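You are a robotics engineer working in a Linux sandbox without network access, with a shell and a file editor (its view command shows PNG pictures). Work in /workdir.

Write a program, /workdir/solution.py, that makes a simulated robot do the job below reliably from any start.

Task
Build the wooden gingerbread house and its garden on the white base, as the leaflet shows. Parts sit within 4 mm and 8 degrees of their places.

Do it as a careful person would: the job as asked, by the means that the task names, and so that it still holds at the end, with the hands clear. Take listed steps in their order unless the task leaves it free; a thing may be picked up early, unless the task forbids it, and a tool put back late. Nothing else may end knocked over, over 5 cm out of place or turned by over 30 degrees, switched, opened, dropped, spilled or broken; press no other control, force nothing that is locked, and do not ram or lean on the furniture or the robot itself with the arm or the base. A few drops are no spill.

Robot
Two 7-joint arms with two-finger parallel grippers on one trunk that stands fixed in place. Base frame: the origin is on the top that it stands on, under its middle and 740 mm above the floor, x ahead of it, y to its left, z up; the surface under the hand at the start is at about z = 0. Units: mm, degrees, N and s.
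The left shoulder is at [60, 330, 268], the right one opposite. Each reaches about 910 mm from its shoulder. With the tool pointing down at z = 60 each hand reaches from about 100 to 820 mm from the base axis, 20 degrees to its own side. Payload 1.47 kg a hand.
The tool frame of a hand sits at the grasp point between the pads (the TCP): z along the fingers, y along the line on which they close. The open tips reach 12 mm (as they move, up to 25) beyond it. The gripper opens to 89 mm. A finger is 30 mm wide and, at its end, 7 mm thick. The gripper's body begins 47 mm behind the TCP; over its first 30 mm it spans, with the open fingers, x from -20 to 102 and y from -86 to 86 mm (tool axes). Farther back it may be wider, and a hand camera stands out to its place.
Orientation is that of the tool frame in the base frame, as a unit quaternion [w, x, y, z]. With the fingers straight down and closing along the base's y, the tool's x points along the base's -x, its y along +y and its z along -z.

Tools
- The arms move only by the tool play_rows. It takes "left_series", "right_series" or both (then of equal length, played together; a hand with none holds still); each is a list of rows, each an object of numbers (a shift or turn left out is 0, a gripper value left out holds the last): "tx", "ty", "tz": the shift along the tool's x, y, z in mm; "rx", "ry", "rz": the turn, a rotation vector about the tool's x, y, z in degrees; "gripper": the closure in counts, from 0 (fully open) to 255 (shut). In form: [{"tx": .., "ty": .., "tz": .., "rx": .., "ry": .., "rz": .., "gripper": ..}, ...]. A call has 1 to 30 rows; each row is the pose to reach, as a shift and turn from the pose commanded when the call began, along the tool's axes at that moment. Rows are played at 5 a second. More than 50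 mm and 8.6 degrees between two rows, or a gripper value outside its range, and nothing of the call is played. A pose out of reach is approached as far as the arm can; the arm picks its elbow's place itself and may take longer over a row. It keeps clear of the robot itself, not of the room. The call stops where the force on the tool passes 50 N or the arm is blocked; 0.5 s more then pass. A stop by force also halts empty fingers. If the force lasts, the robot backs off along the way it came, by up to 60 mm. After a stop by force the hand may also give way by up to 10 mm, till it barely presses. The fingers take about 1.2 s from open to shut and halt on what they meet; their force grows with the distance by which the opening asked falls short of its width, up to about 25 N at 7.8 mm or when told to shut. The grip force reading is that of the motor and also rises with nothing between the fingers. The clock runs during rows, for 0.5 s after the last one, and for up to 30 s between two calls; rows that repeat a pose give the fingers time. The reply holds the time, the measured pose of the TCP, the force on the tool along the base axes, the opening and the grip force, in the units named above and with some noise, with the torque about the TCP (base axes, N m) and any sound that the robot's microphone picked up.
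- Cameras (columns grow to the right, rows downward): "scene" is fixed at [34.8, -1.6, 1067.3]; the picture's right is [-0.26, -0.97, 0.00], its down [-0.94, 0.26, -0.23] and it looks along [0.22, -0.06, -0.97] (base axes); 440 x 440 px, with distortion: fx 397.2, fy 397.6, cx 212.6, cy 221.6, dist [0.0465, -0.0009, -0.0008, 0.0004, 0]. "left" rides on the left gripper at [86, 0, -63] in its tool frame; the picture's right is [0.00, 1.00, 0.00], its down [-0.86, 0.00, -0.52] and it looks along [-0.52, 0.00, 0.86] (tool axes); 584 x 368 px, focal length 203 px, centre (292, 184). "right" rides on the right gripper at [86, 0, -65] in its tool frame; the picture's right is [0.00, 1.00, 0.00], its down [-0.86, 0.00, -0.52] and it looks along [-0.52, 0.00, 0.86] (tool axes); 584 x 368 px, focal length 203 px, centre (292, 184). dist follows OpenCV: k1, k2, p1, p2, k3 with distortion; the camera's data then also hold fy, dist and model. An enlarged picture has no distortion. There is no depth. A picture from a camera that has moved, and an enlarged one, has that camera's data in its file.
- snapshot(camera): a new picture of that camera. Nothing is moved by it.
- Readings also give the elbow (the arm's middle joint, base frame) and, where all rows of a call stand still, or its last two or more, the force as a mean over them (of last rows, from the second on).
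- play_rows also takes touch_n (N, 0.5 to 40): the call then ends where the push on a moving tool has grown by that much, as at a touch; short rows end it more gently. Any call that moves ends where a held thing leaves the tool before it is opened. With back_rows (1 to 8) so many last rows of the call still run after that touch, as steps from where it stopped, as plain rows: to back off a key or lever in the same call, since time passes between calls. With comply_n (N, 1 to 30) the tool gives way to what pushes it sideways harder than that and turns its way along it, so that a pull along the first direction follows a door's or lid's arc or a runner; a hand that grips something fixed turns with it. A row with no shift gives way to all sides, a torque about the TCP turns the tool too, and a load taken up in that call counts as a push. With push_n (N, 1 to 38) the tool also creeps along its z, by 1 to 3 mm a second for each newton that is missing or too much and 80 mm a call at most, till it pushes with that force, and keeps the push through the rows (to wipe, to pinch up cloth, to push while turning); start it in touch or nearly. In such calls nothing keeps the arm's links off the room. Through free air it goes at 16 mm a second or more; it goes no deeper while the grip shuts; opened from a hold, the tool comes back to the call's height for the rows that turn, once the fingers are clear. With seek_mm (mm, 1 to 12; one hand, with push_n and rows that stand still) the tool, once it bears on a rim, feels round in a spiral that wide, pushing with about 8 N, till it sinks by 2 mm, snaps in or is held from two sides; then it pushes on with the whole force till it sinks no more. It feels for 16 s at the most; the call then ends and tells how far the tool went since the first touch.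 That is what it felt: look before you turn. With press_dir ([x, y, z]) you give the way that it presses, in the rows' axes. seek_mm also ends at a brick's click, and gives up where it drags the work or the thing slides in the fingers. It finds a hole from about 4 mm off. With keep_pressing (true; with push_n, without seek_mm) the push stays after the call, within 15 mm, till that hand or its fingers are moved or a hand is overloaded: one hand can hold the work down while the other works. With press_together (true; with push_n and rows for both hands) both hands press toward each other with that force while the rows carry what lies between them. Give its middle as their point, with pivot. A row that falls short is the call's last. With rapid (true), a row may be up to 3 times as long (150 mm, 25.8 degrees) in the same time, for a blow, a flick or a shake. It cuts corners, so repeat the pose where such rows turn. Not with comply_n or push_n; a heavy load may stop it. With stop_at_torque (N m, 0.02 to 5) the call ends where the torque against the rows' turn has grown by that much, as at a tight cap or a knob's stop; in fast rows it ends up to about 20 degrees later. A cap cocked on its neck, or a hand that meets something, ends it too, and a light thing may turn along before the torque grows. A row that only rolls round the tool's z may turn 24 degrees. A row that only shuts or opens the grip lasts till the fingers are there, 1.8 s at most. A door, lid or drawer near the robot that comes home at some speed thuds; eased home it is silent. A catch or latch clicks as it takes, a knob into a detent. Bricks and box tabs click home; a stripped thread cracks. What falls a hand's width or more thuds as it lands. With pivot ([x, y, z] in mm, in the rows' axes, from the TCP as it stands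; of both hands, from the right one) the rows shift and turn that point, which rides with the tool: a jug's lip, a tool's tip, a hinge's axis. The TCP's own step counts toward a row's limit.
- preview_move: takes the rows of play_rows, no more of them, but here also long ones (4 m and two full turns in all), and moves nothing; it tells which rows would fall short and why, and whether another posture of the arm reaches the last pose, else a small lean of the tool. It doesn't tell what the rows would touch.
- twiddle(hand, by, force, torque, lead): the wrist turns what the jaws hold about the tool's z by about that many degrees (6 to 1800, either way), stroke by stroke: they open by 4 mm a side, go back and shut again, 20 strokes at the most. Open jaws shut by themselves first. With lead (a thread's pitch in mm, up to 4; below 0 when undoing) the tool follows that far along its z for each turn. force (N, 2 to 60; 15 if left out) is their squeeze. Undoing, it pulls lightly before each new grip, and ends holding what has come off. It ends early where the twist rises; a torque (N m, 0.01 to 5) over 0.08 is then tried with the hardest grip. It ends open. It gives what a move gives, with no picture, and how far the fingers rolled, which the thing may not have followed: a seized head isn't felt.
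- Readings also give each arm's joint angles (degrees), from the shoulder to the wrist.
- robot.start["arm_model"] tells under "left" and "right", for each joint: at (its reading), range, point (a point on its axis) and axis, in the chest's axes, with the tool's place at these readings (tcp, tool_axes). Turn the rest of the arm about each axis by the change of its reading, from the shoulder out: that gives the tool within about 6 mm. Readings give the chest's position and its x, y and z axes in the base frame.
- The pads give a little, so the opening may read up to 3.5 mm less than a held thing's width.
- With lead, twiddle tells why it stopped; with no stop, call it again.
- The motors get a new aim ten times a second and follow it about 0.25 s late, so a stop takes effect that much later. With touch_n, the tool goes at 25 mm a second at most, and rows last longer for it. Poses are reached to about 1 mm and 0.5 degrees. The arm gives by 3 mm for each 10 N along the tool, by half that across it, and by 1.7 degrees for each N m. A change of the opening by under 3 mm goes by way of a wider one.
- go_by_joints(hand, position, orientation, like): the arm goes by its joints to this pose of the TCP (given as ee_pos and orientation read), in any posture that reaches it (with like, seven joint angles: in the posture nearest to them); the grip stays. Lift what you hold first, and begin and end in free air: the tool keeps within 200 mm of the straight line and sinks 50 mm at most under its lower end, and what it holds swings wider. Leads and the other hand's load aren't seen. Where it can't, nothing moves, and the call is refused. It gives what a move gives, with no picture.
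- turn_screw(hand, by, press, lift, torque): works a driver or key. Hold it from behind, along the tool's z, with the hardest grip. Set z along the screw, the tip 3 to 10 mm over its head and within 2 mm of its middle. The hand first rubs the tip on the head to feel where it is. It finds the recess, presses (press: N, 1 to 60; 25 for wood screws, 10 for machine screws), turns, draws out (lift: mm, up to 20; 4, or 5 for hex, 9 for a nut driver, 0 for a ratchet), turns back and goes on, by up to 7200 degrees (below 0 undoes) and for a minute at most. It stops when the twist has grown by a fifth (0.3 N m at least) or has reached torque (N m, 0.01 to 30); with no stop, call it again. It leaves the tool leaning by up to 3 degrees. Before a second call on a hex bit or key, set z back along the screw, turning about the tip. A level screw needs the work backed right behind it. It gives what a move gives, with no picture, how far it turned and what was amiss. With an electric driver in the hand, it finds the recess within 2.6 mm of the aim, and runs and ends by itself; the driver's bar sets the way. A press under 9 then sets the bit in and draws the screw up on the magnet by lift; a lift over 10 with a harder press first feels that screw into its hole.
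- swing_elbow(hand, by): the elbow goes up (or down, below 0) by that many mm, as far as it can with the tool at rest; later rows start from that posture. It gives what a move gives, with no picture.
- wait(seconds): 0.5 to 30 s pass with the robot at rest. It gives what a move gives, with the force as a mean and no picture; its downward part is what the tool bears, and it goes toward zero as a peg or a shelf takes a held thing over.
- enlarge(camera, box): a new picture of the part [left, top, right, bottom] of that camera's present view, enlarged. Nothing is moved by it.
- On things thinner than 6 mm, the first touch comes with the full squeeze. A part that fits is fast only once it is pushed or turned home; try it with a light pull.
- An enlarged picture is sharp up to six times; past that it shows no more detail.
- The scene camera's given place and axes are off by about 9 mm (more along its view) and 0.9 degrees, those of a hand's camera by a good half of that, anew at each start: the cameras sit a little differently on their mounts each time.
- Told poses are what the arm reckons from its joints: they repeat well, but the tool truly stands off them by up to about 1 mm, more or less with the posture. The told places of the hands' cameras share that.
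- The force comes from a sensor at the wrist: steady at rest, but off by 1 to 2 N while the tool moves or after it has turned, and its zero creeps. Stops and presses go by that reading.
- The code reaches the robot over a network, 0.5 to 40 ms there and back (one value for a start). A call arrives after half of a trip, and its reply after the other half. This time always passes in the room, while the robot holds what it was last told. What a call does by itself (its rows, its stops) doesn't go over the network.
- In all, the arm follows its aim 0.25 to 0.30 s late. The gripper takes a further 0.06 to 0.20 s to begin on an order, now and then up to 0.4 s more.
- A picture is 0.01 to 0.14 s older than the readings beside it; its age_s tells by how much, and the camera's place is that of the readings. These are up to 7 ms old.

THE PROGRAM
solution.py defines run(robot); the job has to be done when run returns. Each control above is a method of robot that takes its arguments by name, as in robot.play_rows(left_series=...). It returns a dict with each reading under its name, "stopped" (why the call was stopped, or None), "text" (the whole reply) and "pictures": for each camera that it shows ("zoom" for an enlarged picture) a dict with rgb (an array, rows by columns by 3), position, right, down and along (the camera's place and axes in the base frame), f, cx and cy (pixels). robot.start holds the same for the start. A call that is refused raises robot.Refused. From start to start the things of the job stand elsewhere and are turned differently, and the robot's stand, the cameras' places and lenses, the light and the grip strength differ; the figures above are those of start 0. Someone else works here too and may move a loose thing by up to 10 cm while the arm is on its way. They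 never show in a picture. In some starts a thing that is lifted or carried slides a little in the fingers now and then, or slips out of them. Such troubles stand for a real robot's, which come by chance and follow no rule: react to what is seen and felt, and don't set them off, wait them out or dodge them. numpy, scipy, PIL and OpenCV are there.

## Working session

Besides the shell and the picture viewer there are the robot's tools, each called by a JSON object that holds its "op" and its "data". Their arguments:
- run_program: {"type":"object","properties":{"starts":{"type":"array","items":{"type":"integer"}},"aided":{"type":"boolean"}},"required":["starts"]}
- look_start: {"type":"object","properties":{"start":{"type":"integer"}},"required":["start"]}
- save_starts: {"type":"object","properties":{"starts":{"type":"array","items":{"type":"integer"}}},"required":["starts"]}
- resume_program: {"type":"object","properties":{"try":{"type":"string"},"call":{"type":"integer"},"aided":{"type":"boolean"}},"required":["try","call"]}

Start 0 reads:
time: 0.0
left_ee_pos: [403.5, 226.8, 278.8]
left_orientation: [0.0, -0.001, 1.0, 0.0]
left_force: [0.0, 0.0, 0.0]
left_moment: [0.0, 0.0, 0.0]
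left_width: 88.7
left_grip_force: 0.1
left_joint angles: [36.9, -24.4, -17.1, 131.1, -7.3, 72.5, -156.5]
left_elbow: [8.9, 388.2, 555.9]
right_ee_pos: [352.4, -170.6, 323.9]
right_orientation: [0.0, 0.0, 1.0, 0.0]
right_force: [0.0, 0.0, 0.0]
right_moment: [0.0, 0.0, 0.0]
right_width: 88.7
right_grip_force: 0.1
right_joint angles: [61.6, -32.1, -24.8, 127.5, -13.0, 82.3, -138.0]
right_elbow: [24.0, -442.0, 542.1]
chest position: [0.1, -0.1, 268.0]
chest axes: [[1.0, 0.0, 0.0], [0.0, 1.0, 0.0], [0.0, 0.0, 1.0]]
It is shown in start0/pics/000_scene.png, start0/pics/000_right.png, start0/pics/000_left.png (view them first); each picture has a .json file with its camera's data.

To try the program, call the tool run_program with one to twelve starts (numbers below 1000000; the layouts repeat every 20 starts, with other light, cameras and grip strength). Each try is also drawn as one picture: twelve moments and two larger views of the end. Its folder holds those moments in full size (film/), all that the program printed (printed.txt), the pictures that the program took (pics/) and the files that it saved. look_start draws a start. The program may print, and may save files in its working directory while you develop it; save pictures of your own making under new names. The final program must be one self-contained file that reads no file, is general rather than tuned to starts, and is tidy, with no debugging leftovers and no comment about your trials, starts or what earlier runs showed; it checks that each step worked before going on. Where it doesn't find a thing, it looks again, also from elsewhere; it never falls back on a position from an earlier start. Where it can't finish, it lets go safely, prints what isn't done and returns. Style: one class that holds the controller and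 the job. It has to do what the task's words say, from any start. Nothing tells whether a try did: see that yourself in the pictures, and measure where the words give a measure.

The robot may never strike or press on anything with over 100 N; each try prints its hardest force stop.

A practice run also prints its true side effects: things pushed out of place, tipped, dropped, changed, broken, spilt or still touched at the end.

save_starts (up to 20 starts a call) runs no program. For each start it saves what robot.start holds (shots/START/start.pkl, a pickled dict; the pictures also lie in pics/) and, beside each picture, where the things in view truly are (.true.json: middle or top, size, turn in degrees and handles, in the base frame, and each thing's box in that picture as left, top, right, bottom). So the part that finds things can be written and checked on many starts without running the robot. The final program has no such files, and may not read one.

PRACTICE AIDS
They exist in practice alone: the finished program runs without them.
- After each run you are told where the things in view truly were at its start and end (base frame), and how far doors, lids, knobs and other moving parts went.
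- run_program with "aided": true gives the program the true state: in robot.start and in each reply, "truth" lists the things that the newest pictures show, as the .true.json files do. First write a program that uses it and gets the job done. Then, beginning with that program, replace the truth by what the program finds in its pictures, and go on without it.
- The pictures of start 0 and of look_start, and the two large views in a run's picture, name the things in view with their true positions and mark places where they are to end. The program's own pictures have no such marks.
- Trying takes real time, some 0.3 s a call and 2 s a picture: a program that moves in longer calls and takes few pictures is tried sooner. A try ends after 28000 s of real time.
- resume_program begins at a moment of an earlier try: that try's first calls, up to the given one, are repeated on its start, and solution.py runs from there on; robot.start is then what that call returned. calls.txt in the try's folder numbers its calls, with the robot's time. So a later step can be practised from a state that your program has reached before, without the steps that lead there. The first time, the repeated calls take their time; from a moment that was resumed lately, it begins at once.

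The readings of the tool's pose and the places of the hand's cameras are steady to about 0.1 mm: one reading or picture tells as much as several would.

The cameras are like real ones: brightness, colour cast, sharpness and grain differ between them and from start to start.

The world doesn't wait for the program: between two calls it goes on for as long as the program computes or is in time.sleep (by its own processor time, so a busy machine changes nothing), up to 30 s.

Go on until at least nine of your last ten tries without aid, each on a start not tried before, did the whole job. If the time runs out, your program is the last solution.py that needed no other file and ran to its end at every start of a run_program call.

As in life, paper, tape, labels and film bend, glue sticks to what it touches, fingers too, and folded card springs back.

```bash
cd /workdir; ls -laR . | head -50; cat start0/pics/*.json; nproc; free -g; python3 -V
```

```text
.:
total 16
drwxr-xr-x  4 agent agent 4096 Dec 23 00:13 .
drwxr-xr-x 22 root  root  4096 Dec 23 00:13 ..
drwxr-xr-x  2 agent agent 4096 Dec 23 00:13 pics
drwxr-xr-x  3 agent agent 4096 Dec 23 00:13 start0

./pics:
total 8
drwxr-xr-x 2 agent agent 4096 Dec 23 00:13 .
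drwxr-xr-x 4 agent agent 4096 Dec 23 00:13 ..

./start0:
total 12
drwxr-xr-x 3 agent agent 4096 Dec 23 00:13 .
drwxr-xr-x 4 agent agent 4096 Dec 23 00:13 ..
drwxr-xr-x 2 agent agent 4096 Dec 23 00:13 pics

./start0/pics:
total 1004
drwxr-xr-x 2 agent agent   4096 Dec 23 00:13 .
drwxr-xr-x 3 agent agent   4096 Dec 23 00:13 ..
-rw-r--r-- 1 agent agent    189 Jan  1  1970 000_left.json
-rw-r--r-- 1 agent agent 316124 Jan  1  1970 000_left.png
-rw-r--r-- 1 agent agent    191 Jan  1  1970 000_right.json
-rw-r--r-- 1 agent agent 388019 Jan  1  1970 000_right.png
-rw-r--r-- 1 agent agent    273 Jan  1  1970 000_scene.json
-rw-r--r-- 1 agent agent 295960 Jan  1  1970 000_scene.png
{"position": [317.7, 227.0, 342.3], "right": [-0.001, 1.0, -0.0009], "down": [0.856, 0.0014, 0.517], "along": [0.517, -0.0003, -0.856], "f": 202.7, "cx": 292.0, "cy": 184.0, "age_s": 0.026}{"position": [265.4, -171.2, 387.7], "right": [0.0009, 1.0, -0.0013], "down": [0.8558, -0.0, 0.5172], "along": [0.5172, -0.0016, -0.8558], "f": 202.7, "cx": 292.0, "cy": 184.0, "age_s": 0.05}{"position": [34.8, -1.6, 1067.3], "right": [-0.2619, -0.9651, 0.0], "down": [-0.9396, 0.255, -0.2281], "along": [0.2202, -0.0598, -0.9736], "f": 397.2, "cx": 212.6, "cy": 221.6, "fy": 397.6, "dist": [0.0465, -0.0009, -0.0008, 0.0004, 0], "model": "radial", "age_s": 0.066}2
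               total        used        free      shared  buff/cache   available
Mem:               3           0           3           0           0           3
Swap:              0           0           0
Python 3.13.15
```

View /workdir/start0/pics/000_scene.png

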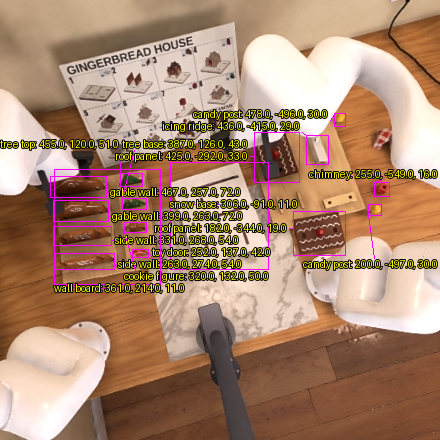

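View /workdir/start0/pics/000_right.png

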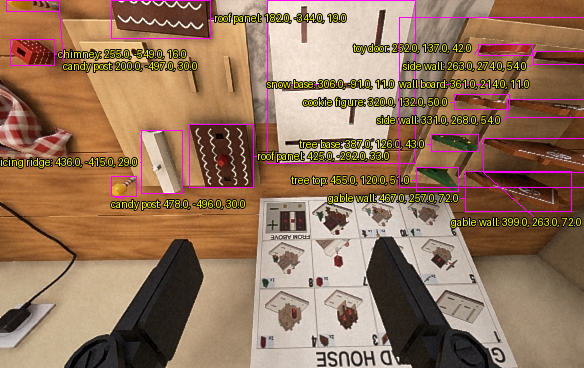

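View /workdir/start0/pics/000_left.png

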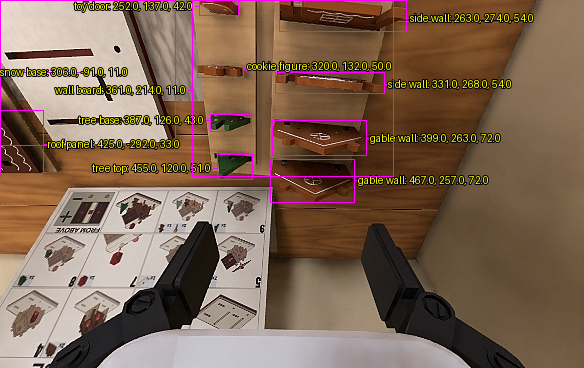

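{"op": "save_starts", "data": {"starts": [0,1,2,3,4,5,6,7,8,9,10,11,12,13,14,15,16,17,18,19]}}

```text
shots/0: start.pkl, pics/000_scene.true.json, pics/000_right.true.json, pics/000_left.true.json
shots/1: start.pkl, pics/000_scene.true.json, pics/000_right.true.json, pics/000_left.true.json
shots/2: start.pkl, pics/000_scene.true.json, pics/000_right.true.json, pics/000_left.true.json
shots/3: start.pkl, pics/000_scene.true.json, pics/000_right.true.json, pics/000_left.true.json
shots/4: start.pkl, pics/000_scene.true.json, pics/000_right.true.json, pics/000_left.true.json
shots/5: start.pkl, pics/000_scene.true.json, pics/000_right.true.json, pics/000_left.true.json
shots/6: start.pkl, pics/000_scene.true.json, pics/000_right.true.json, pics/000_left.true.json
shots/7: start.pkl, pics/000_scene.true.json, pics/000_right.true.json, pics/000_left.true.json
shots/8: start.pkl, pics/000_scene.true.json, pics/000_right.true.json, pics/000_left.true.json
shots/9: start.pkl, pics/000_scene.true.json, pics/000_right.true.json, pics/000_left.true.json
shots/10: start.pkl, pics/000_scene.true.json, pics/000_right.true.json, pics/000_left.true.json
shots/11: start.pkl, pics/000_scene.true.json, pics/000_right.true.json, pics/000_left.true.json
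shots/12: start.pkl, pics/000_scene.true.json, pics/000_right.true.json, pics/000_left.true.json
shots/13: start.pkl, pics/000_scene.true.json, pics/000_right.true.json, pics/000_left.true.json
shots/14: start.pkl, pics/000_scene.true.json, pics/000_right.true.json, pics/000_left.true.json
shots/15: start.pkl, pics/000_scene.true.json, pics/000_right.true.json, pics/000_left.true.json
shots/16: start.pkl, pics/000_scene.true.json, pics/000_right.true.json, pics/000_left.true.json
shots/17: start.pkl, pics/000_scene.true.json, pics/000_right.true.json, pics/000_left.true.json
shots/18: start.pkl, pics/000_scene.true.json, pics/000_right.true.json, pics/000_left.true.json
shots/19: start.pkl, pics/000_scene.true.json, pics/000_right.true.json, pics/000_left.true.json
```

{"op": "look_start", "data": {"start": 0}}

```text
time: 0.0
left_ee_pos: [403.5, 226.8, 278.8]
left_orientation: [0.0, -0.001, 1.0, 0.0]
left_force: [0.0, 0.0, 0.0]
left_moment: [0.0, 0.0, 0.0]
left_width: 88.7
left_grip_force: 0.1
left_joint angles: [36.9, -24.4, -17.1, 131.1, -7.3, 72.5, -156.5]
left_elbow: [8.9, 388.2, 555.9]
right_ee_pos: [352.4, -170.6, 323.9]
right_orientation: [0.0, 0.0, 1.0, 0.0]
right_force: [0.0, 0.0, 0.0]
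right_moment: [0.0, 0.0, 0.0]
right_width: 88.7
right_grip_force: 0.1
right_joint angles: [61.6, -32.1, -24.8, 127.5, -13.0, 82.3, -138.0]
right_elbow: [24.0, -442.0, 542.1]
chest position: [0.1, -0.1, 268.0]
chest axes: [[1.0, 0.0, 0.0], [0.0, 1.0, 0.0], [0.0, 0.0, 1.0]]
pictures: runs/002_start0/pics/000_scene.png, runs/002_start0/pics/000_right.png, runs/002_start0/pics/000_left.png
```

```bash
cd /workdir; ls -R shots/0 runs; cat shots/0/pics/000_scene.true.json; echo; python3 -c "
import pickle
d=pickle.load(open('shots/0/start.pkl','rb'))
for k,v in d.items():
    if k!='pictures': print(k,v)
for k,v in d['pictures'].items(): print(k,{a:(b if a!='rgb' else b.shape) for a,b in v.items()})
"
```

```text
runs:
002_start0

runs/002_start0:
pics

runs/002_start0/pics:
000_left.json
000_left.png
000_right.json
000_right.png
000_scene.json
000_scene.png

shots/0:
pics
start.pkl

shots/0/pics:
000_left.json
000_left.png
000_left.true.json
000_right.json
000_right.png
000_right.true.json
000_scene.json
000_scene.png
000_scene.true.json
{"time_s": 0.0, "things": [{"name": "snow base", "centre": [306.0, -91.0, 11.0], "size": [250.0, 200.0, 22.0], "yaw": -178.0, "tilt": 0, "foot_top_z": [0.0, 22.0], "box": [170, 162, 268, 269]}, {"name": "side wall", "centre": [331.0, 268.0, 54.0], "size": [124.0, 8.0, 88.0], "yaw": -95.0, "tilt": 0, "foot_top_z": [10.0, 98.0], "box": [53, 226, 111, 245]}, {"name": "side wall", "centre": [263.0, 274.0, 54.0], "size": [124.0, 8.0, 88.0], "yaw": -95.0, "tilt": 0, "foot_top_z": [10.0, 98.0], "box": [55, 253, 114, 269]}, {"name": "gable wall", "centre": [467.0, 257.0, 72.0], "size": [130.0, 8.0, 124.0], "yaw": -95.0, "tilt": 0, "foot_top_z": [10.0, 135.0], "box": [50, 176, 106, 197]}, {"name": "gable wall", "centre": [399.0, 263.0, 72.0], "size":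 [130.0, 8.0, 124.0], "yaw": -95.0, "tilt": 0, "foot_top_z": [10.0, 135.0], "box": [53, 200, 108, 221]}, {"name": "roof panel", "centre": [182.0, -344.0, 19.0], "size": [98.0, 128.0, 25.0], "yaw": -5.0, "tilt": 7, "foot_top_z": [0.0, 37.0], "box": [293, 211, 345, 255]}, {"name": "roof panel", "centre": [425.0, -292.0, 33.0], "size": [98.0, 128.0, 25.0], "yaw": -90.0, "tilt": 0, "foot_top_z": [20.0, 45.0], "box": [254, 132, 299, 182]}, {"name": "icing ridge", "centre": [436.0, -415.0, 29.0], "size": [36.0, 124.0, 38.0], "yaw": -90.0, "tilt": 0, "foot_top_z": [10.0, 48.0], "box": [306, 135, 328, 164]}, {"name": "chimney", "centre": [255.0, -549.0, 16.0], "size": [22.0, 22.0, 32.0], "yaw": -47.0, "tilt": 0, "foot_top_z": [0.0, 32.0], "box": [374, 182, 389, 196]}, {"name": "toy door", "centre": [252.0, 137.0, 42.0], "size": [34.0, 8.0, 63.0], "yaw": -95.0, "tilt": 0, "foot_top_z": [10.0, 73.0], "box": [132, 249, 148, 257]}, {"name": "tree base", "centre": [387.0, 126.0, 43.0], "size": [64.0, 8.0, 66.0], "yaw": -95.0, "tilt": 0, "foot_top_z": [10.0, 76.0], "box": [122, 198, 146, 209]}, {"name": "tree top", "centre": [455.0, 120.0, 51.0], "size": [64.0, 8.0, 82.0], "yaw": -95.0, "tilt": 0, "foot_top_z": [10.0, 92.0], "box": [120, 173, 142, 186]}, {"name": "cookie figure", "centre": [320.0, 132.0, 50.0], "size": [54.0, 8.0, 80.0], "yaw": -95.0, "tilt": 0, "foot_top_z": [10.0, 91.0], "box": [124, 222, 146, 232]}, {"name": "candy post", "centre": [200.0, -497.0, 30.0], "size": [22.0, 22.0, 60.0], "yaw": 39.0, "tilt": 0, "foot_top_z": [0.0, 60.0], "box": [368, 204, 381, 215]}, {"name": "candy post", "centre": [478.0, -496.0, 30.0], "size": [22.0, 22.0, 60.0], "yaw": -79.0, "tilt": 0, "foot_top_z": [0.0, 60.0], "box": [334, 113, 345, 126]}, {"name": "wall board", "centre": [361.0,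 214.0, 11.0], "size": [260.0, 280.0, 22.0], "yaw": -95.0, "tilt": 0, "foot_top_z": [0.0, 22.0], "box": [54, 169, 160, 284]}]}
stopped None
text time: 0.0
left_ee_pos: [403.5, 226.8, 278.8]
left_orientation: [0.0, -0.001, 1.0, 0.0]
left_force: [0.0, 0.0, 0.0]
left_moment: [0.0, 0.0, 0.0]
left_width: 88.7
left_grip_force: 0.1
left_joint angles: [36.9, -24.4, -17.1, 131.1, -7.3, 72.5, -156.5]
left_elbow: [8.9, 388.2, 555.9]
right_ee_pos: [352.4, -170.6, 323.9]
right_orientation: [0.0, 0.0, 1.0, 0.0]
right_force: [0.0, 0.0, 0.0]
right_moment: [0.0, 0.0, 0.0]
right_width: 88.7
right_grip_force: 0.1
right_joint angles: [61.6, -32.1, -24.8, 127.5, -13.0, 82.3, -138.0]
right_elbow: [24.0, -442.0, 542.1]
chest position: [0.1, -0.1, 268.0]
chest axes: [[1.0, 0.0, 0.0], [0.0, 1.0, 0.0], [0.0, 0.0, 1.0]]
time 0.0
left_ee_pos [403.5, 226.8, 278.8]
left_orientation [0.0, -0.001, 1.0, 0.0]
left_force [0.0, 0.0, 0.0]
left_moment [0.0, 0.0, 0.0]
left_width 88.7
left_grip_force 0.1
left_joint angles [36.9, -24.4, -17.1, 131.1, -7.3, 72.5, -156.5]
left_elbow [8.9, 388.2, 555.9]
right_ee_pos [352.4, -170.6, 323.9]
right_orientation [0.0, 0.0, 1.0, 0.0]
right_force [0.0, 0.0, 0.0]
right_moment [0.0, 0.0, 0.0]
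right_width 88.7
right_grip_force 0.1
right_joint angles [61.6, -32.1, -24.8, 127.5, -13.0, 82.3, -138.0]
right_elbow [24.0, -442.0, 542.1]
chest position [0.1, -0.1, 268.0]
chest axes [[1.0, 0.0, 0.0], [0.0, 1.0, 0.0], [0.0, 0.0, 1.0]]
arm_model {'left': {'at': [36.94, -24.36, -17.12, 131.09, -7.27, 72.47, -156.46], 'range': [[-175.0, 175.0], [-116.0, 118.0], [-175.0, 175.0], [-3.0, 181.0], [-175.0, 175.0], [-95.0, 178.0], [-175.0, 175.0]], 'point': [[60.0, 330.0, 0.0], [60.0, 330.0, 0.0], [-36.6, 402.6, 267.0], [9.2, 387.5, 287.6], [333.9, 257.2, 257.6], [333.9, 257.2, 257.6], [403.6, 226.9, 160.6]], 'axis': [[0.0, 0.0, -1.0], [0.601, 0.7992, 0.0], [0.3296, -0.2479, -0.911], [0.36, 0.925, -0.1214], [-0.8744, 0.3799, 0.3017], [0.3983, 0.9173, -0.0008], [0.0008, 0.0005, 1.0]], 'slides': [False, False, False, False, False, False, False], 'tcp': [403.5, 226.8, 10.8], 'tool_axes': [[-1.0, -0.0012, 0.0008], [-0.0012, 1.0, -0.0005], [-0.0008, -0.0005, -1.0]]}, 'right': {'at': [61.56, -32.08, -24.79, 127.53, -13.0, 82.34, -138.04], 'range': [[-175.0, 175.0], [-116.0, 118.0], [-175.0, 175.0], [-3.0, 181.0], [-175.0, 175.0], [-95.0, 178.0], [-175.0, 175.0]], 'point': [[60.0, -330.0, 0.0], [60.0, -330.0, 0.0], [-14.1, -466.8, 248.3], [24.5, -441.8, 273.6], [296.1, -221.1, 302.6], [296.1, -221.1, 302.6], [352.5, -170.3, 205.6]], 'axis': [[0.0, 0.0, 1.0], [-0.8793, 0.4762, 0.0], [-0.2529, -0.467, 0.8473], [-0.6291, 0.7447, 0.2227], [0.737, 0.6625, -0.1338], [-0.6686, 0.7436, -0.0001], [-0.0004, -0.0005, -1.0]], 'slides': [False, False, False, False, False, False, False], 'tcp': [352.5, -170.4, 55.8], 'tool_axes': [[-1.0, 0.0001, 0.0004], [0.0001, 1.0, -0.0005], [-0.0004, -0.0005, -1.0]]}}
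scene {'position': array([  34.8,   -1.6, 1067.3]), 'right': array([-0.2619, -0.9651,  0.    ]), 'down': array([-0.9396,  0.255 , -0.2281]), 'along': array([ 0.2202, -0.0598, -0.9736]), 'f': 397.2, 'cx': 212.6, 'cy': 221.6, 'fy': 397.6, 'dist': array([ 0.0465, -0.0009, -0.0008,  0.0004,  0.    ]), 'model': 'radial', 'age_s': 0.066, 'rgb': (440, 440, 3)}
right {'position': array([ 265.4, -171.2,  387.7]), 'right': array([ 9.0e-04,  1.0e+00, -1.3e-03]), 'down': array([ 0.8558, -0.    ,  0.5172]), 'along': array([ 0.5172, -0.0016, -0.8558]), 'f': 202.7, 'cx': 292.0, 'cy': 184.0, 'age_s': 0.05, 'rgb': (368, 584, 3)}
left {'position': array([317.7, 227. , 342.3]), 'right': array([-1.e-03,  1.e+00, -9.e-04]), 'down': array([0.856 , 0.0014, 0.517 ]), 'along': array([ 5.17e-01, -3.00e-04, -8.56e-01]), 'f': 202.7, 'cx': 292.0, 'cy': 184.0, 'age_s': 0.026, 'rgb': (368, 584, 3)}
```

```bash
cd /workdir; mkdir -p tools v; cat > tools/mont.py <<'E'
import pickle,sys,numpy as np,cv2
from PIL import Image
for part in range(2):
    ims=[]
    for s in range(part*10,part*10+10):
        d=pickle.load(open(f'shots/{s}/start.pkl','rb'))
        im=d['pictures']['scene']['rgb'].copy()
        cv2.putText(im,str(s),(5,25),0,0.8,(0,255,255),2)
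        ims.append(im)
    ims+= [ims[0]*0]*2
    Image.fromarray(np.vstack([np.hstack(ims[i*4:i*4+4]) for i in range(3)])).save(f'v/scenes{part}.png')
E
python3 tools/mont.py
python3 - <<'E'
import json,pickle
for s in range(20):
    things={}
    for c in ['scene','left','right']:
        for t in json.load(open(f'/workdir/shots/{s}/pics/000_{c}.true.json'))['things']:
            things[(t['name'],tuple(t['centre']))]=t
    d=pickle.load(open(f'/workdir/shots/{s}/start.pkl','rb'))
    print('---',s,d['left_ee_pos'],d['right_ee_pos'],d['pictures']['scene']['position'], d['chest position'])
    for t in things.values():
        print('  ',t['name'],[int(x) for x in t['centre']],[int(x) for x in t['size']] if s<3 else '',int(t['yaw']),t['tilt'] or '',{k:v for k,v in t.items() if k not in('name','centre','size','yaw','tilt','box','foot_top_z')} or '')
E
```

```text
--- 0 [403.5, 226.8, 278.8] [352.4, -170.6, 323.9] [  34.8   -1.6 1067.3] [0.1, -0.1, 268.0]
   snow base [306, -91, 11] [250, 200, 22] -178  
   side wall [331, 268, 54] [124, 8, 88] -95  
   side wall [263, 274, 54] [124, 8, 88] -95  
   gable wall [467, 257, 72] [130, 8, 124] -95  
   gable wall [399, 263, 72] [130, 8, 124] -95  
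   roof panel [182, -344, 19] [98, 128, 25] -5 7 
   roof panel [425, -292, 33] [98, 128, 25] -90  
   icing ridge [436, -415, 29] [36, 124, 38] -90  
   chimney [255, -549, 16] [22, 22, 32] -47  
   toy door [252, 137, 42] [34, 8, 63] -95  
   tree base [387, 126, 43] [64, 8, 66] -95  
   tree top [455, 120, 51] [64, 8, 82] -95  
   cookie figure [320, 132, 50] [54, 8, 80] -95  
   candy post [200, -497, 30] [22, 22, 60] 39  
   candy post [478, -496, 30] [22, 22, 60] -79  
   wall board [361, 214, 11] [260, 280, 22] -95  
--- 1 [370.9, 127.0, 308.1] [557.9, -312.0, 245.7] [  60.2 -214.3 1103. ] [-0.0, -0.0, 267.9]
   snow base [295, -77, 11] [250, 200, 22] 0  
   side wall [313, 234, 54] [124, 8, 88] -90  
   side wall [245, 234, 54] [124, 8, 88] -90  
   gable wall [449, 235, 72] [130, 8, 124] -90  
   gable wall [381, 235, 72] [130, 8, 124] -90  
   roof panel [282, -290, 33] [98, 128, 25] -92  
   roof panel [496, -435, 22] [98, 128, 25] 63 7 
   icing ridge [167, -455, 25] [36, 124, 38] 98 6 
   chimney [337, -460, 26] [22, 22, 32] 13  
   toy door [246, 97, 42] [34, 8, 63] -90  
   tree base [382, 98, 43] [64, 8, 66] -90  
   tree top [450, 98, 51] [64, 8, 82] -90  
   cookie figure [314, 97, 50] [54, 8, 80] -90  
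   candy post [443, -203, 8] [22, 22, 60] 9 81 
   candy post [291, -504, 30] [22, 22, 60] -74  
   gingerbread house leaflet [614, -102, 133] [420, 193, 265] -89  
--- 2 [419.0, 484.8, 244.5] [389.1, 46.8, 340.2] [-187.5 -311.   865. ] [-0.1, 0.0, 268.1]
   snow base [184, 154, 11] [250, 200, 22] 0  
   side wall [334, 458, 54] [124, 8, 88] -87  
   side wall [266, 454, 54] [124, 8, 88] -87  
   gable wall [470, 464, 72] [130, 8, 124] -87  
   gable wall [402, 461, 72] [130, 8, 124] -87  
   roof panel [186, -154, 19] [98, 128, 25] 9 6 
   roof panel [429, -61, 33] [98, 128, 25] -89  
   icing ridge [173, 18, 19] [36, 124, 38] -91  
   chimney [390, -181, 26] [22, 22, 32] 39  
   toy door [273, 318, 42] [34, 8, 63] -87  
   tree base [409, 324, 43] [64, 8, 66] -87  
   tree top [477, 328, 51] [64, 8, 82] -87  
   cookie figure [341, 321, 50] [54, 8, 80] -87  
   candy post [348, -208, 40] [22, 22, 60] -19  
   candy post [248, -269, 30] [22, 22, 60] -152  
   wall board [371, 407, 11] [260, 280, 22] -87  
--- 3 [416.5, 379.4, 266.1] [534.0, -54.9, 263.1] [  96.5   58.6 1079.4] [-0.1, 0.1, 268.0]
   snow base [333, 22, 11]  -89  
   side wall [332, 370, 54]  -89  
   side wall [264, 369, 54]  -89  
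   gable wall [468, 371, 72]  -89  
   gable wall [400, 370, 72]  -89  
   roof panel [156, -181, 13]  9  
   roof panel [425, -192, 33]  -90  
   icing ridge [322, -369, 29]  9  
   chimney [425, -313, 26]  143  
   toy door [266, 232, 42]  -89  
   tree base [402, 233, 43]  -89  
   tree top [470, 234, 51]  -89  
   cookie figure [334, 233, 50]  -89  
   candy post [524, -240, 30]  -24  
   candy post [465, -269, 40]  -22  
   gingerbread house leaflet [630, 30, 133]  -90  
--- 4 [398.6, 235.2, 309.8] [482.5, -91.8, 284.7] [  41.7  114.5 1108.7] [0.0, 0.2, 268.0]
   snow base [284, 24, 11]  0  
   side wall [320, 367, 54]  -91  
   side wall [252, 369, 54]  -91  
   gable wall [456, 363, 72]  -91  
   gable wall [388, 365, 72]  -91  
   roof panel [180, -191, 19]  33 5 
   roof panel [450, -398, 22]  103 8 
   icing ridge [509, -250, 27]  -91 8 
   chimney [196, -324, 16]  -179  
   toy door [248, 232, 42]  -91  
   tree base [384, 228, 43]  -91  
   tree top [452, 226, 51]  -91  
   cookie figure [316, 230, 50]  -91  
   candy post [486, -93, 30]  -108  
   candy post [444, -73, 30]  152  
   gingerbread house leaflet [630, 30, 133]  -90  
--- 5 [391.6, 430.1, 289.2] [389.2, -43.7, 314.7] [  -95.4 -1135.3   551.1] [0.0, 0.0, 268.0]
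   snow base [313, 64, 11]  2  
   side wall [321, 372, 54]  -90  
   side wall [253, 372, 54]  -90  
   gable wall [457, 372, 72]  -90  
   gable wall [389, 372, 72]  -90  
   roof panel [132, -168, 18]  -106 5 
   roof panel [408, -185, 33]  -83  
   icing ridge [335, -352, 29]  -14  
   chimney [447, -306, 26]  103  
   toy door [253, 235, 42]  -90  
   tree base [389, 235, 43]  -90  
   tree top [457, 235, 51]  -90  
   cookie figure [321, 235, 50]  -90  
   candy post [406, -108, 30]  -151  
   candy post [278, -75, 30]  86  
   wall board [355, 320, 11]  -90  
--- 6 [493.7, 353.5, 290.8] [388.7, -46.0, 289.9] [ -68.8  122.2 1086.2] [0.1, -0.1, 268.0]
   snow base [336, 26, 11]  -89  
   side wall [328, 365, 54]  -86  
   side wall [260, 360, 54]  -86  
   gable wall [463, 376, 72]  -86  
   gable wall [396, 370, 72]  -86  
   roof panel [190, -215, 20]  -59 6 
   roof panel [421, -208, 33]  -88  
   icing ridge [500, -396, 27]  -159 9 
   chimney [285, -447, 16]  88  
   toy door [271, 223, 42]  -86  
   tree base [406, 234, 43]  -86  
   tree top [474, 239, 51]  -86  
   cookie figure [339, 228, 50]  -86  
   candy post [183, -68, 30]  119  
   candy post [343, -306, 40]  -165  
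   wall board [366, 316, 11]  -86  
--- 7 [358.7, 292.6, 329.1] [452.4, -94.1, 275.2] [  28.9   20.6 1128.5] [-0.0, 0.1, 268.0]
   snow base [237, -26, 11]  -17  
   side wall [292, 318, 54]  -90  
   side wall [224, 318, 54]  -90  
   gable wall [428, 318, 72]  -90  
   gable wall [360, 318, 72]  -90  
   roof panel [235, -242, 33]  -90  
   roof panel [375, -242, 33]  -90  
   icing ridge [433, -446, 23]  116 16 
   chimney [258, -473, 11]  -156 90 
   toy door [223, 181, 42]  -90  
   tree base [359, 181, 43]  -90  
   tree top [427, 181, 51]  -90  
   cookie figure [291, 181, 50]  -90  
   candy post [257, -395, 40]  -13  
   candy post [152, -474, 30]  -31  
   gingerbread house leaflet [580, -20, 133]  -90  
--- 8 [411.9, 210.5, 256.6] [367.5, -134.3, 331.4] [ -72.9 -924.   451.4] [-0.0, -0.1, 267.9]
   snow base [280, -101, 11]  -175  
   side wall [324, 259, 54]  -86  
   side wall [257, 255, 54]  -86  
   gable wall [460, 268, 72]  -86  
   gable wall [392, 263, 72]  -86  
   roof panel [285, -292, 33]  -90  
   roof panel [425, -292, 33]  -90  
   icing ridge [321, -499, 28]  12 8 
   chimney [527, -405, 11]  116 90 
   toy door [265, 118, 42]  -86  
   tree base [401, 127, 43]  -86  
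   tree top [469, 131, 51]  -86  
   cookie figure [333, 122, 50]  -86  
   candy post [225, -369, 40]  89  
   candy post [490, -497, 30]  34  
   wall board [362, 209, 11]  -86  
--- 9 [387.6, 529.7, 352.1] [390.0, 33.4, 293.4] [-91.   11.3 777.6] [0.0, -0.1, 268.1]
   snow base [355, 130, 11]  -90  
   side wall [324, 454, 54]  -89  
   side wall [256, 454, 54]  -89  
   gable wall [460, 456, 72]  -89  
   gable wall [392, 455, 72]  -89  
   roof panel [180, -149, 19]  -21 6 
   roof panel [425, -92, 33]  -90  
   icing ridge [400, -185, 29]  -90  
   chimney [183, -275, 11]  58 90 
   toy door [257, 317, 42]  -89  
   tree base [393, 318, 43]  -89  
   tree top [461, 319, 51]  -89  
   cookie figure [325, 317, 50]  -89  
   candy post [207, 70, 30]  100  
   candy post [244, -316, 30]  104  
   gingerbread house leaflet [627, 144, 133]  -91  
--- 10 [370.1, 278.1, 336.9] [455.1, -85.6, 255.6] [ -43.2   43.1 1050.3] [-0.0, 0.1, 268.0]
   snow base [207, -47, 11]  3  
   side wall [325, 258, 54]  -89  
   side wall [257, 257, 54]  -89  
   gable wall [461, 261, 72]  -89  
   gable wall [393, 260, 72]  -89  
   roof panel [285, -292, 33]  -90  
   roof panel [440, -124, 13]  -62  
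   icing ridge [490, -376, 23]  0 16 
   chimney [325, -521, 11]  -10 90 
   toy door [260, 120, 42]  -89  
   tree base [396, 123, 43]  -89  
   tree top [464, 124, 51]  -89  
   cookie figure [328, 122, 50]  -89  
   candy post [291, -423, 40]  149  
   candy post [167, -279, 30]  148  
   gingerbread house leaflet [630, -70, 133]  -90  
--- 11 [350.9, 301.7, 336.8] [462.4, -15.1, 347.8] [-87.9   3.1 779.7] [0.2, -0.1, 268.0]
   snow base [328, 39, 11]  -91  
   side wall [330, 368, 54]  -90  
   side wall [262, 367, 54]  -90  
   gable wall [466, 369, 72]  -90  
   gable wall [398, 368, 72]  -90  
   roof panel [285, -192, 33]  -90  
   roof panel [425, -192, 33]  -90  
   icing ridge [411, -334, 29]  -2  
   chimney [488, -314, 26]  -173  
   toy door [263, 230, 42]  -90  
   tree base [399, 231, 43]  -90  
   tree top [467, 232, 51]  -90  
   cookie figure [331, 231, 50]  -90  
   candy post [207, -288, 30]  -172  
   candy post [191, -121, 30]  19  
   gingerbread house leaflet [621, 16, 133]  -89  
--- 12 [413.3, 208.8, 274.9] [371.3, -124.0, 324.7] [-132.5  311.1  920.9] [-0.2, -0.1, 268.0]
   snow base [363, -63, 11]  -92  
   side wall [321, 272, 54]  -90  
   side wall [253, 272, 54]  -90  
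   gable wall [457, 272, 72]  -90  
   gable wall [389, 272, 72]  -90  
   roof panel [285, -292, 33]  -90  
   roof panel [425, -292, 33]  -90  
   icing ridge [168, -491, 23]  -32 16 
   chimney [447, -521, 11]  -3 90 
   toy door [253, 135, 42]  -90  
   tree base [389, 135, 43]  -90  
   tree top [457, 135, 51]  -90  
   cookie figure [321, 135, 50]  -90  
   candy post [203, -165, 30]  111  
   candy post [191, -389, 30]  60  
   wall board [355, 220, 11]  -90  
--- 13 [344.0, 187.8, 349.1] [364.4, -143.9, 334.9] [  42.7  125.6 1046. ] [-0.1, -0.1, 268.0]
   snow base [273, -87, 11]  -167  
   side wall [272, 247, 54]  -88  
   side wall [204, 244, 54]  -88  
   gable wall [408, 252, 72]  -88  
   gable wall [340, 249, 72]  -88  
   roof panel [235, -292, 33]  -90  
   roof panel [375, -292, 33]  -90  
   icing ridge [260, -525, 19]  83  
   chimney [144, -429, 16]  -50  
   toy door [209, 107, 42]  -88  
   tree base [344, 112, 43]  -88  
   tree top [412, 115, 51]  -88  
   cookie figure [276, 110, 50]  -88  
   candy post [323, -455, 40]  107  
   candy post [150, -499, 30]  107  
   gingerbread house leaflet [578, -92, 133]  -89  
--- 14 [340.3, 511.5, 352.6] [388.8, 47.3, 337.2] [   3.1    1.8 1061.4] [-0.1, 0.1, 268.1]
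   snow base [374, 199, 11]  -1  
   side wall [301, 540, 54]  -80  
   side wall [234, 528, 54]  -80  
   gable wall [434, 565, 72]  -80  
   gable wall [367, 552, 72]  -80  
   roof panel [157, -128, 18]  -55 4 
   roof panel [425, 8, 33]  -90  
   icing ridge [165, 113, 19]  19  
   chimney [429, -236, 16]  107  
   toy door [259, 393, 42]  -80  
   tree base [392, 418, 43]  -80  
   tree top [459, 430, 51]  -80  
   cookie figure [325, 405, 50]  -80  
   candy post [519, -50, 30]  69  
   candy post [325, -129, 40]  176  
   wall board [343, 495, 11]  -80  
--- 15 [424.8, 183.9, 258.3] [421.0, -192.4, 281.3] [ -29.5  135.8 1071.2] [-0.2, -0.0, 268.2]
   snow base [304, -69, 11]  -16  
   side wall [269, 274, 54]  -88  
   side wall [201, 271, 54]  -88  
   gable wall [405, 279, 72]  -88  
   gable wall [337, 277, 72]  -88  
   roof panel [242, -310, 33]  -89  
   roof panel [382, -306, 33]  -89  
   icing ridge [354, -530, 23]  84 16 
   chimney [196, -498, 26]  48  
   toy door [207, 134, 42]  -88  
   tree base [343, 140, 43]  -88  
   tree top [410, 143, 51]  -88  
   cookie figure [275, 137, 50]  -88  
   candy post [113, -79, 30]  156  
   gingerbread house leaflet [580, -112, 133]  -89  
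   wall board [305, 223, 11]  -88  
--- 16 [353.9, 534.3, 352.1] [386.2, 63.1, 298.7] [ -24.7   44.3 1100.6] [0.2, 0.3, 268.1]
   snow base [266, 75, 11]  -94  
   side wall [279, 416, 54]  -94  
   side wall [211, 420, 54]  -94  
   gable wall [415, 407, 72]  -94  
   gable wall [347, 411, 72]  -94  
   roof panel [106, -175, 18]  -24 4 
   roof panel [375, -142, 33]  -90  
   icing ridge [349, -235, 29]  -90  
   chimney [328, -370, 11]  -173 90 
   toy door [203, 283, 42]  -94  
   tree base [338, 274, 43]  -94  
   tree top [406, 270, 51]  -94  
   cookie figure [271, 279, 50]  -94  
   candy post [257, -187, 40]  74  
   candy post [254, -281, 40]  70  
   gingerbread house leaflet [580, 80, 133]  -90  
--- 17 [377.3, 105.9, 345.3] [413.2, -208.8, 311.6] [ -52.3  -51.5 1068.8] [0.2, -0.1, 267.9]
   snow base [308, -118, 11]  -18  
   side wall [282, 221, 54]  -90  
   side wall [214, 220, 54]  -90  
   gable wall [418, 222, 72]  -90  
   gable wall [350, 222, 72]  -90  
   roof panel [248, -339, 33]  -90  
   roof panel [388, -339, 33]  -90  
   icing ridge [232, -587, 19]  -101  
   chimney [303, -418, 26]  87  
   toy door [215, 83, 42]  -90  
   tree base [351, 85, 43]  -90  
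   tree top [419, 85, 51]  -90  
   cookie figure [283, 84, 50]  -90  
   candy post [306, -468, 40]  53  
   gingerbread house leaflet [580, -120, 133]  -90  
   wall board [316, 169, 11]  -90  
--- 18 [432.9, 312.6, 252.7] [510.9, -106.7, 250.2] [  54.8  209.7 1099. ] [-0.1, -0.0, 268.1]
   snow base [265, 15, 11]  174  
   side wall [323, 350, 54]  -85  
   side wall [255, 343, 54]  -85  
   gable wall [458, 362, 72]  -85  
   gable wall [391, 356, 72]  -85  
   roof panel [288, -194, 33]  -89  
   roof panel [500, -339, 23]  158  
   icing ridge [314, -355, 29]  -3  
   chimney [513, -236, 16]  176  
   toy door [268, 207, 42]  -85  
   tree base [403, 220, 43]  -85  
   tree top [471, 226, 51]  -85  
   cookie figure [336, 213, 50]  -85  
   candy post [378, -127, 15]  -66 68 
   candy post [187, -335, 30]  19  
   gingerbread house leaflet [630, 30, 133]  -90  
--- 19 [375.3, 271.2, 332.3] [385.8, -70.1, 293.4] [-5.000e-01 -7.663e+02  7.313e+02] [-0.0, 0.0, 268.1]
   snow base [306, 21, 11]  5  
   side wall [308, 357, 54]  -83  
   side wall [241, 349, 54]  -83  
   gable wall [443, 375, 72]  -83  
   gable wall [375, 366, 72]  -83  
   roof panel [304, -182, 33]  -91  
   roof panel [444, -186, 33]  -91  
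   icing ridge [495, -394, 27]  9 7 
   chimney [315, -372, 26]  -77  
   toy door [258, 213, 42]  -83  
   tree base [393, 230, 43]  -83  
   tree top [460, 239, 51]  -83  
   cookie figure [325, 222, 50]  -83  
   candy post [434, -343, 40]  135  
   candy post [164, -216, 30]  -129  
   wall board [348, 310, 11]  -83  
```

View /workdir/v/scenes0.png

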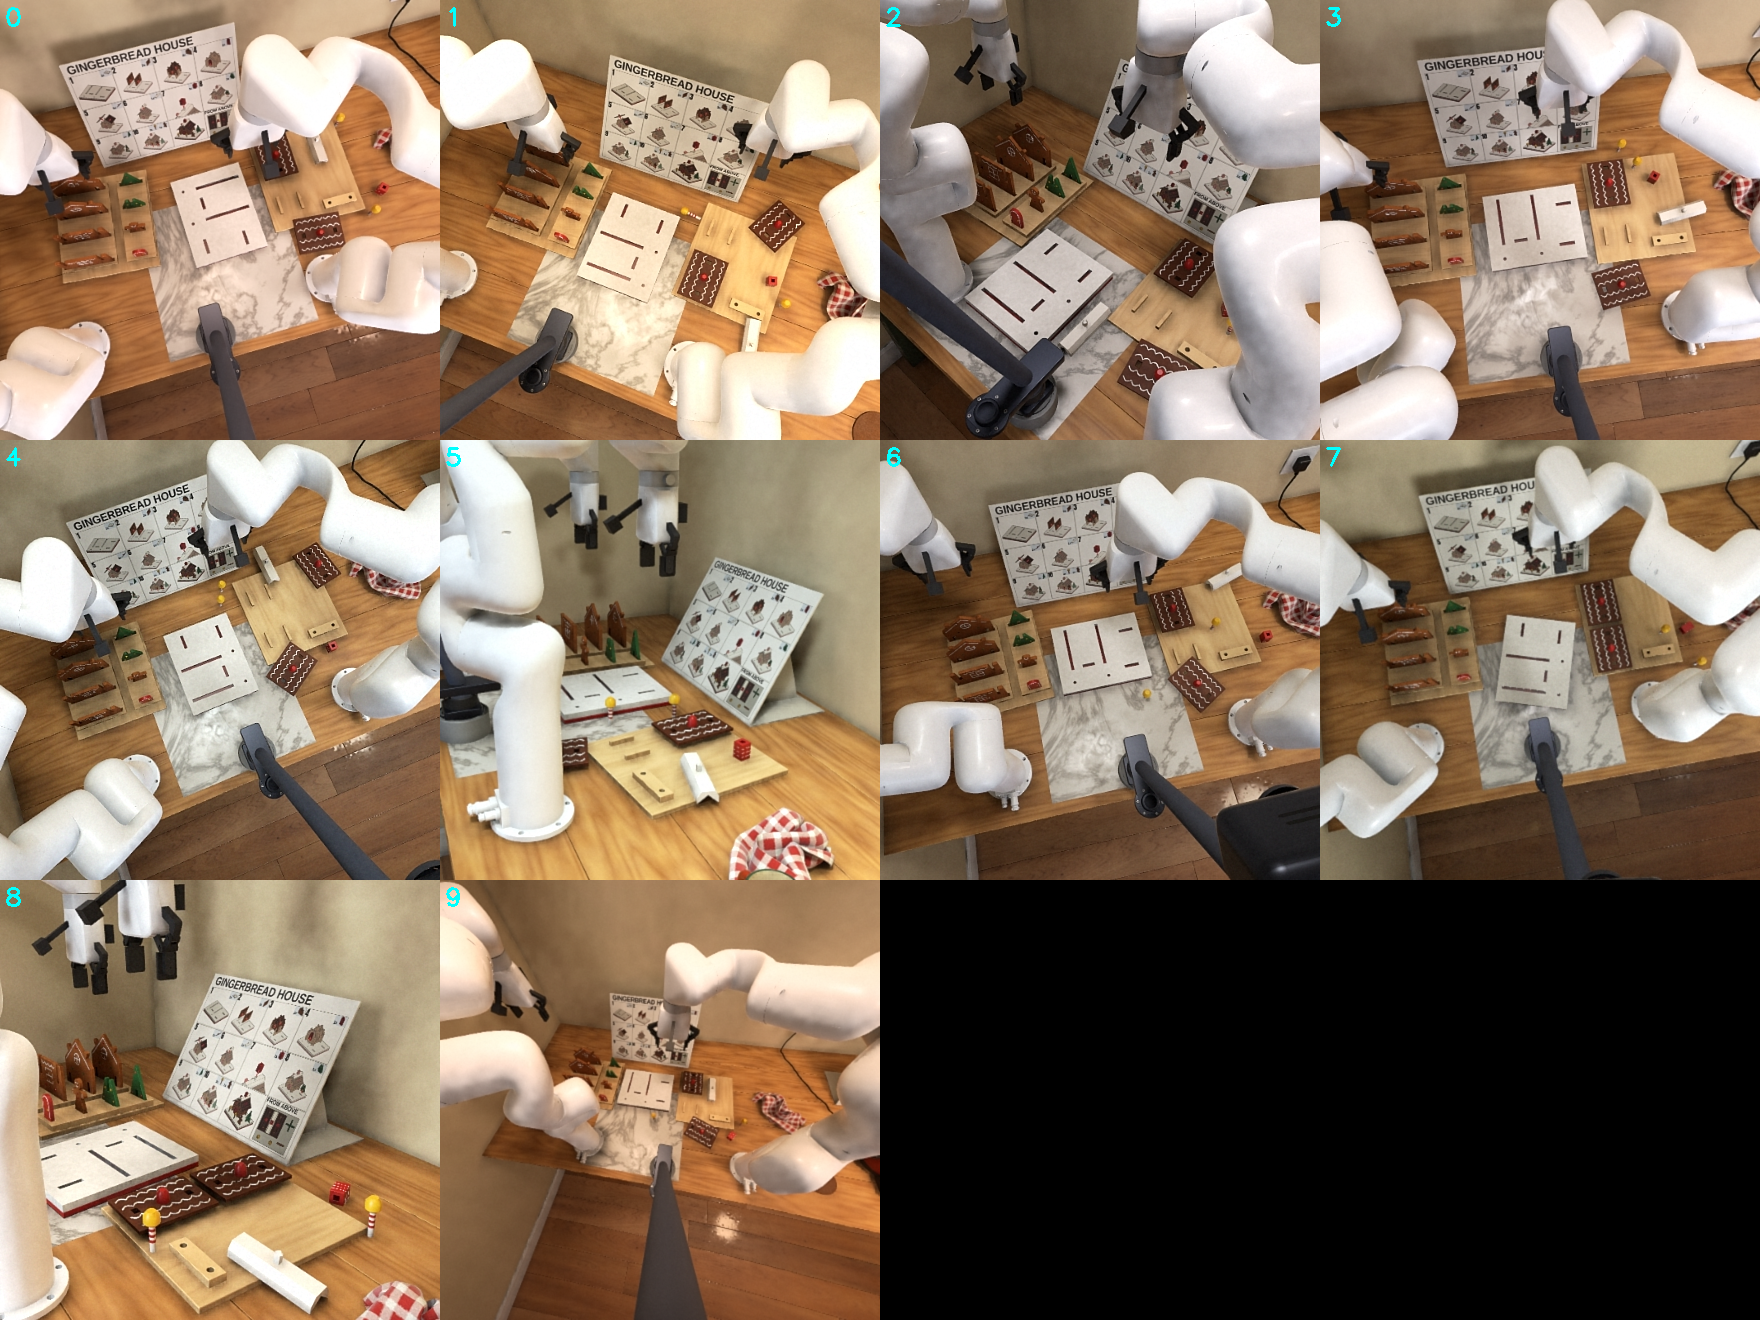

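View /workdir/v/scenes1.png

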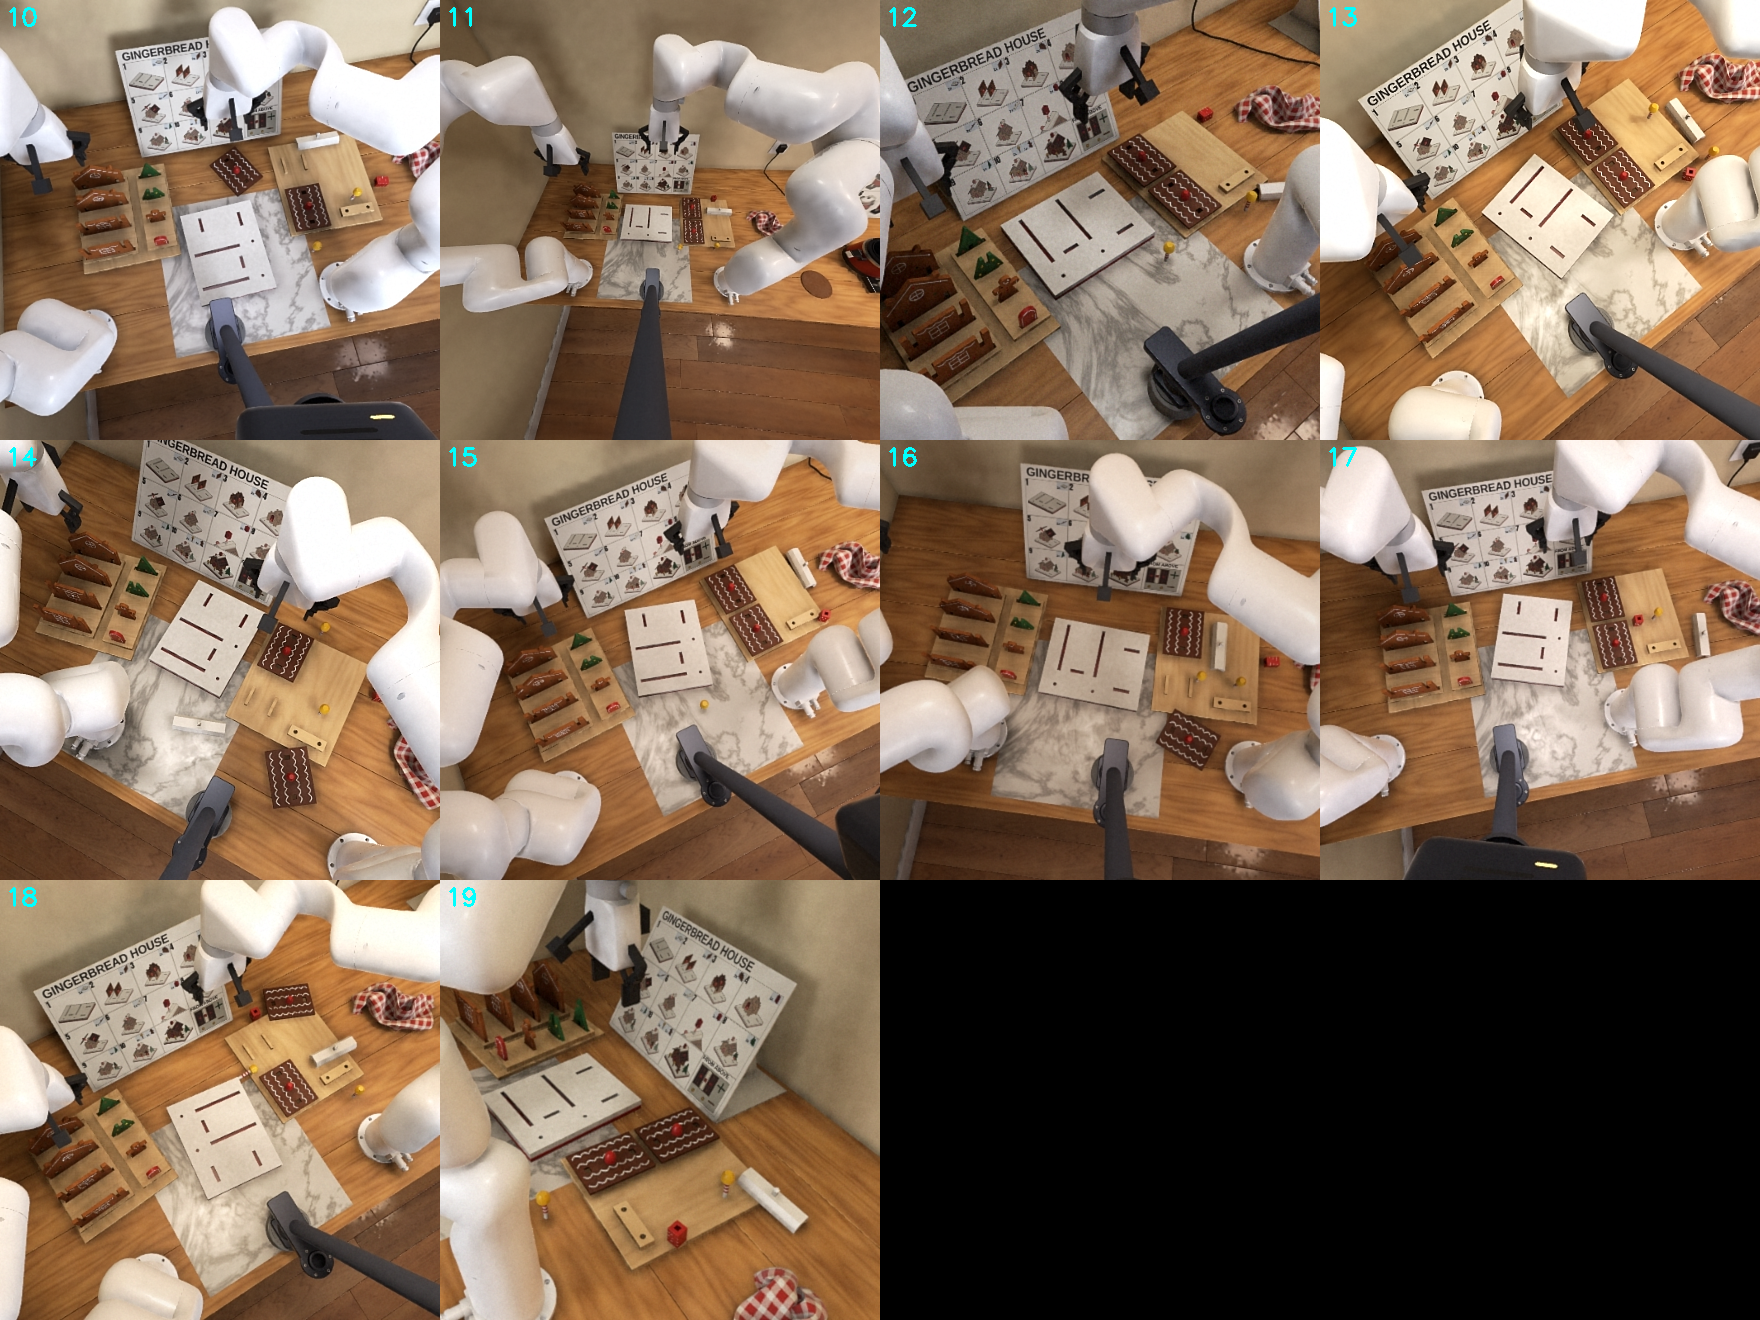

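```bash
cd /workdir; cat > tools/mini.py <<'E'
import numpy as np, pickle, os, time
from scipy.spatial.transform import Rotation as Rot
def q2R(q): return Rot.from_quat([q[1],q[2],q[3],q[0]]).as_matrix()
DOWN=np.diag([-1.,1,-1])
def Rz(a): return Rot.from_euler('z',a,degrees=True).as_matrix()
def Ry(a): return Rot.from_euler('y',a,degrees=True).as_matrix()
def Rx(a): return Rot.from_euler('x',a,degrees=True).as_matrix()
class M:
    def __init__(s,robot):
        s.r=robot; s.last=robot.start; s.n=0
    def pose(s,h): return np.array(s.last[h+'_ee_pos'],float),q2R(s.last[h+'_orientation'])
    def move(s,h,p,R=None,grip=None,step=40,astep=8,**kw):
        p0,R0=s.pose(h)
        if R is None: R=R0
        d=R0.T@(np.array(p,float)-p0); rv=np.degrees(Rot.from_matrix(R0.T@R).as_rotvec())
        n=int(max(1,np.ceil(np.linalg.norm(d)/step),np.ceil(np.linalg.norm(rv)/astep)))
        rows=[]
        for i in range(1,n+1):
            a=i/n
            row=dict(zip(['tx','ty','tz','rx','ry','rz'],map(float,np.r_[d*a,rv*a])))
            if grip is not None: row['gripper']=grip
            rows.append(row)
        s.last=s.r.play_rows(**{h+'_series':rows},**kw)
        print(h,'->',np.round(p,1),s.last[h+'_ee_pos'],s.last['stopped'],s.last[h+'_joint angles'])
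        return s.last
    def save(s,name,rep):
        pickle.dump(rep,open(name+'.pkl','wb'))
E
cat tools/mini.py > solution.py; cat >> solution.py <<'E'
def run(robot):
    print(os.getcwd(), os.listdir('.'), dir(robot))
    m=M(robot)
    t=time.time()
    r=m.move('right',[430,-90,300],Ry(-28)@DOWN)
    print(r['text'], r['pictures'].keys(), time.time()-t)
    r=robot.snapshot(camera='right'); print(r['text'], time.time()-t)
    for box in ([170,80,414,290],[190,110,290,210],[270,110,370,210],[190,170,290,270],[270,170,370,270],[0,0,584,368]):
        r=robot.enlarge(camera='right',box=box); print(r['text'],{a:(b if a!='rgb' else b.shape) for a,b in r['pictures']['zoom'].items()}, time.time()-t)
    print(r.keys())
    print(robot.preview_move(right_series=[dict(tx=-500),dict(tx=0,rz=170)]))
E
```

```text
(no output)
```

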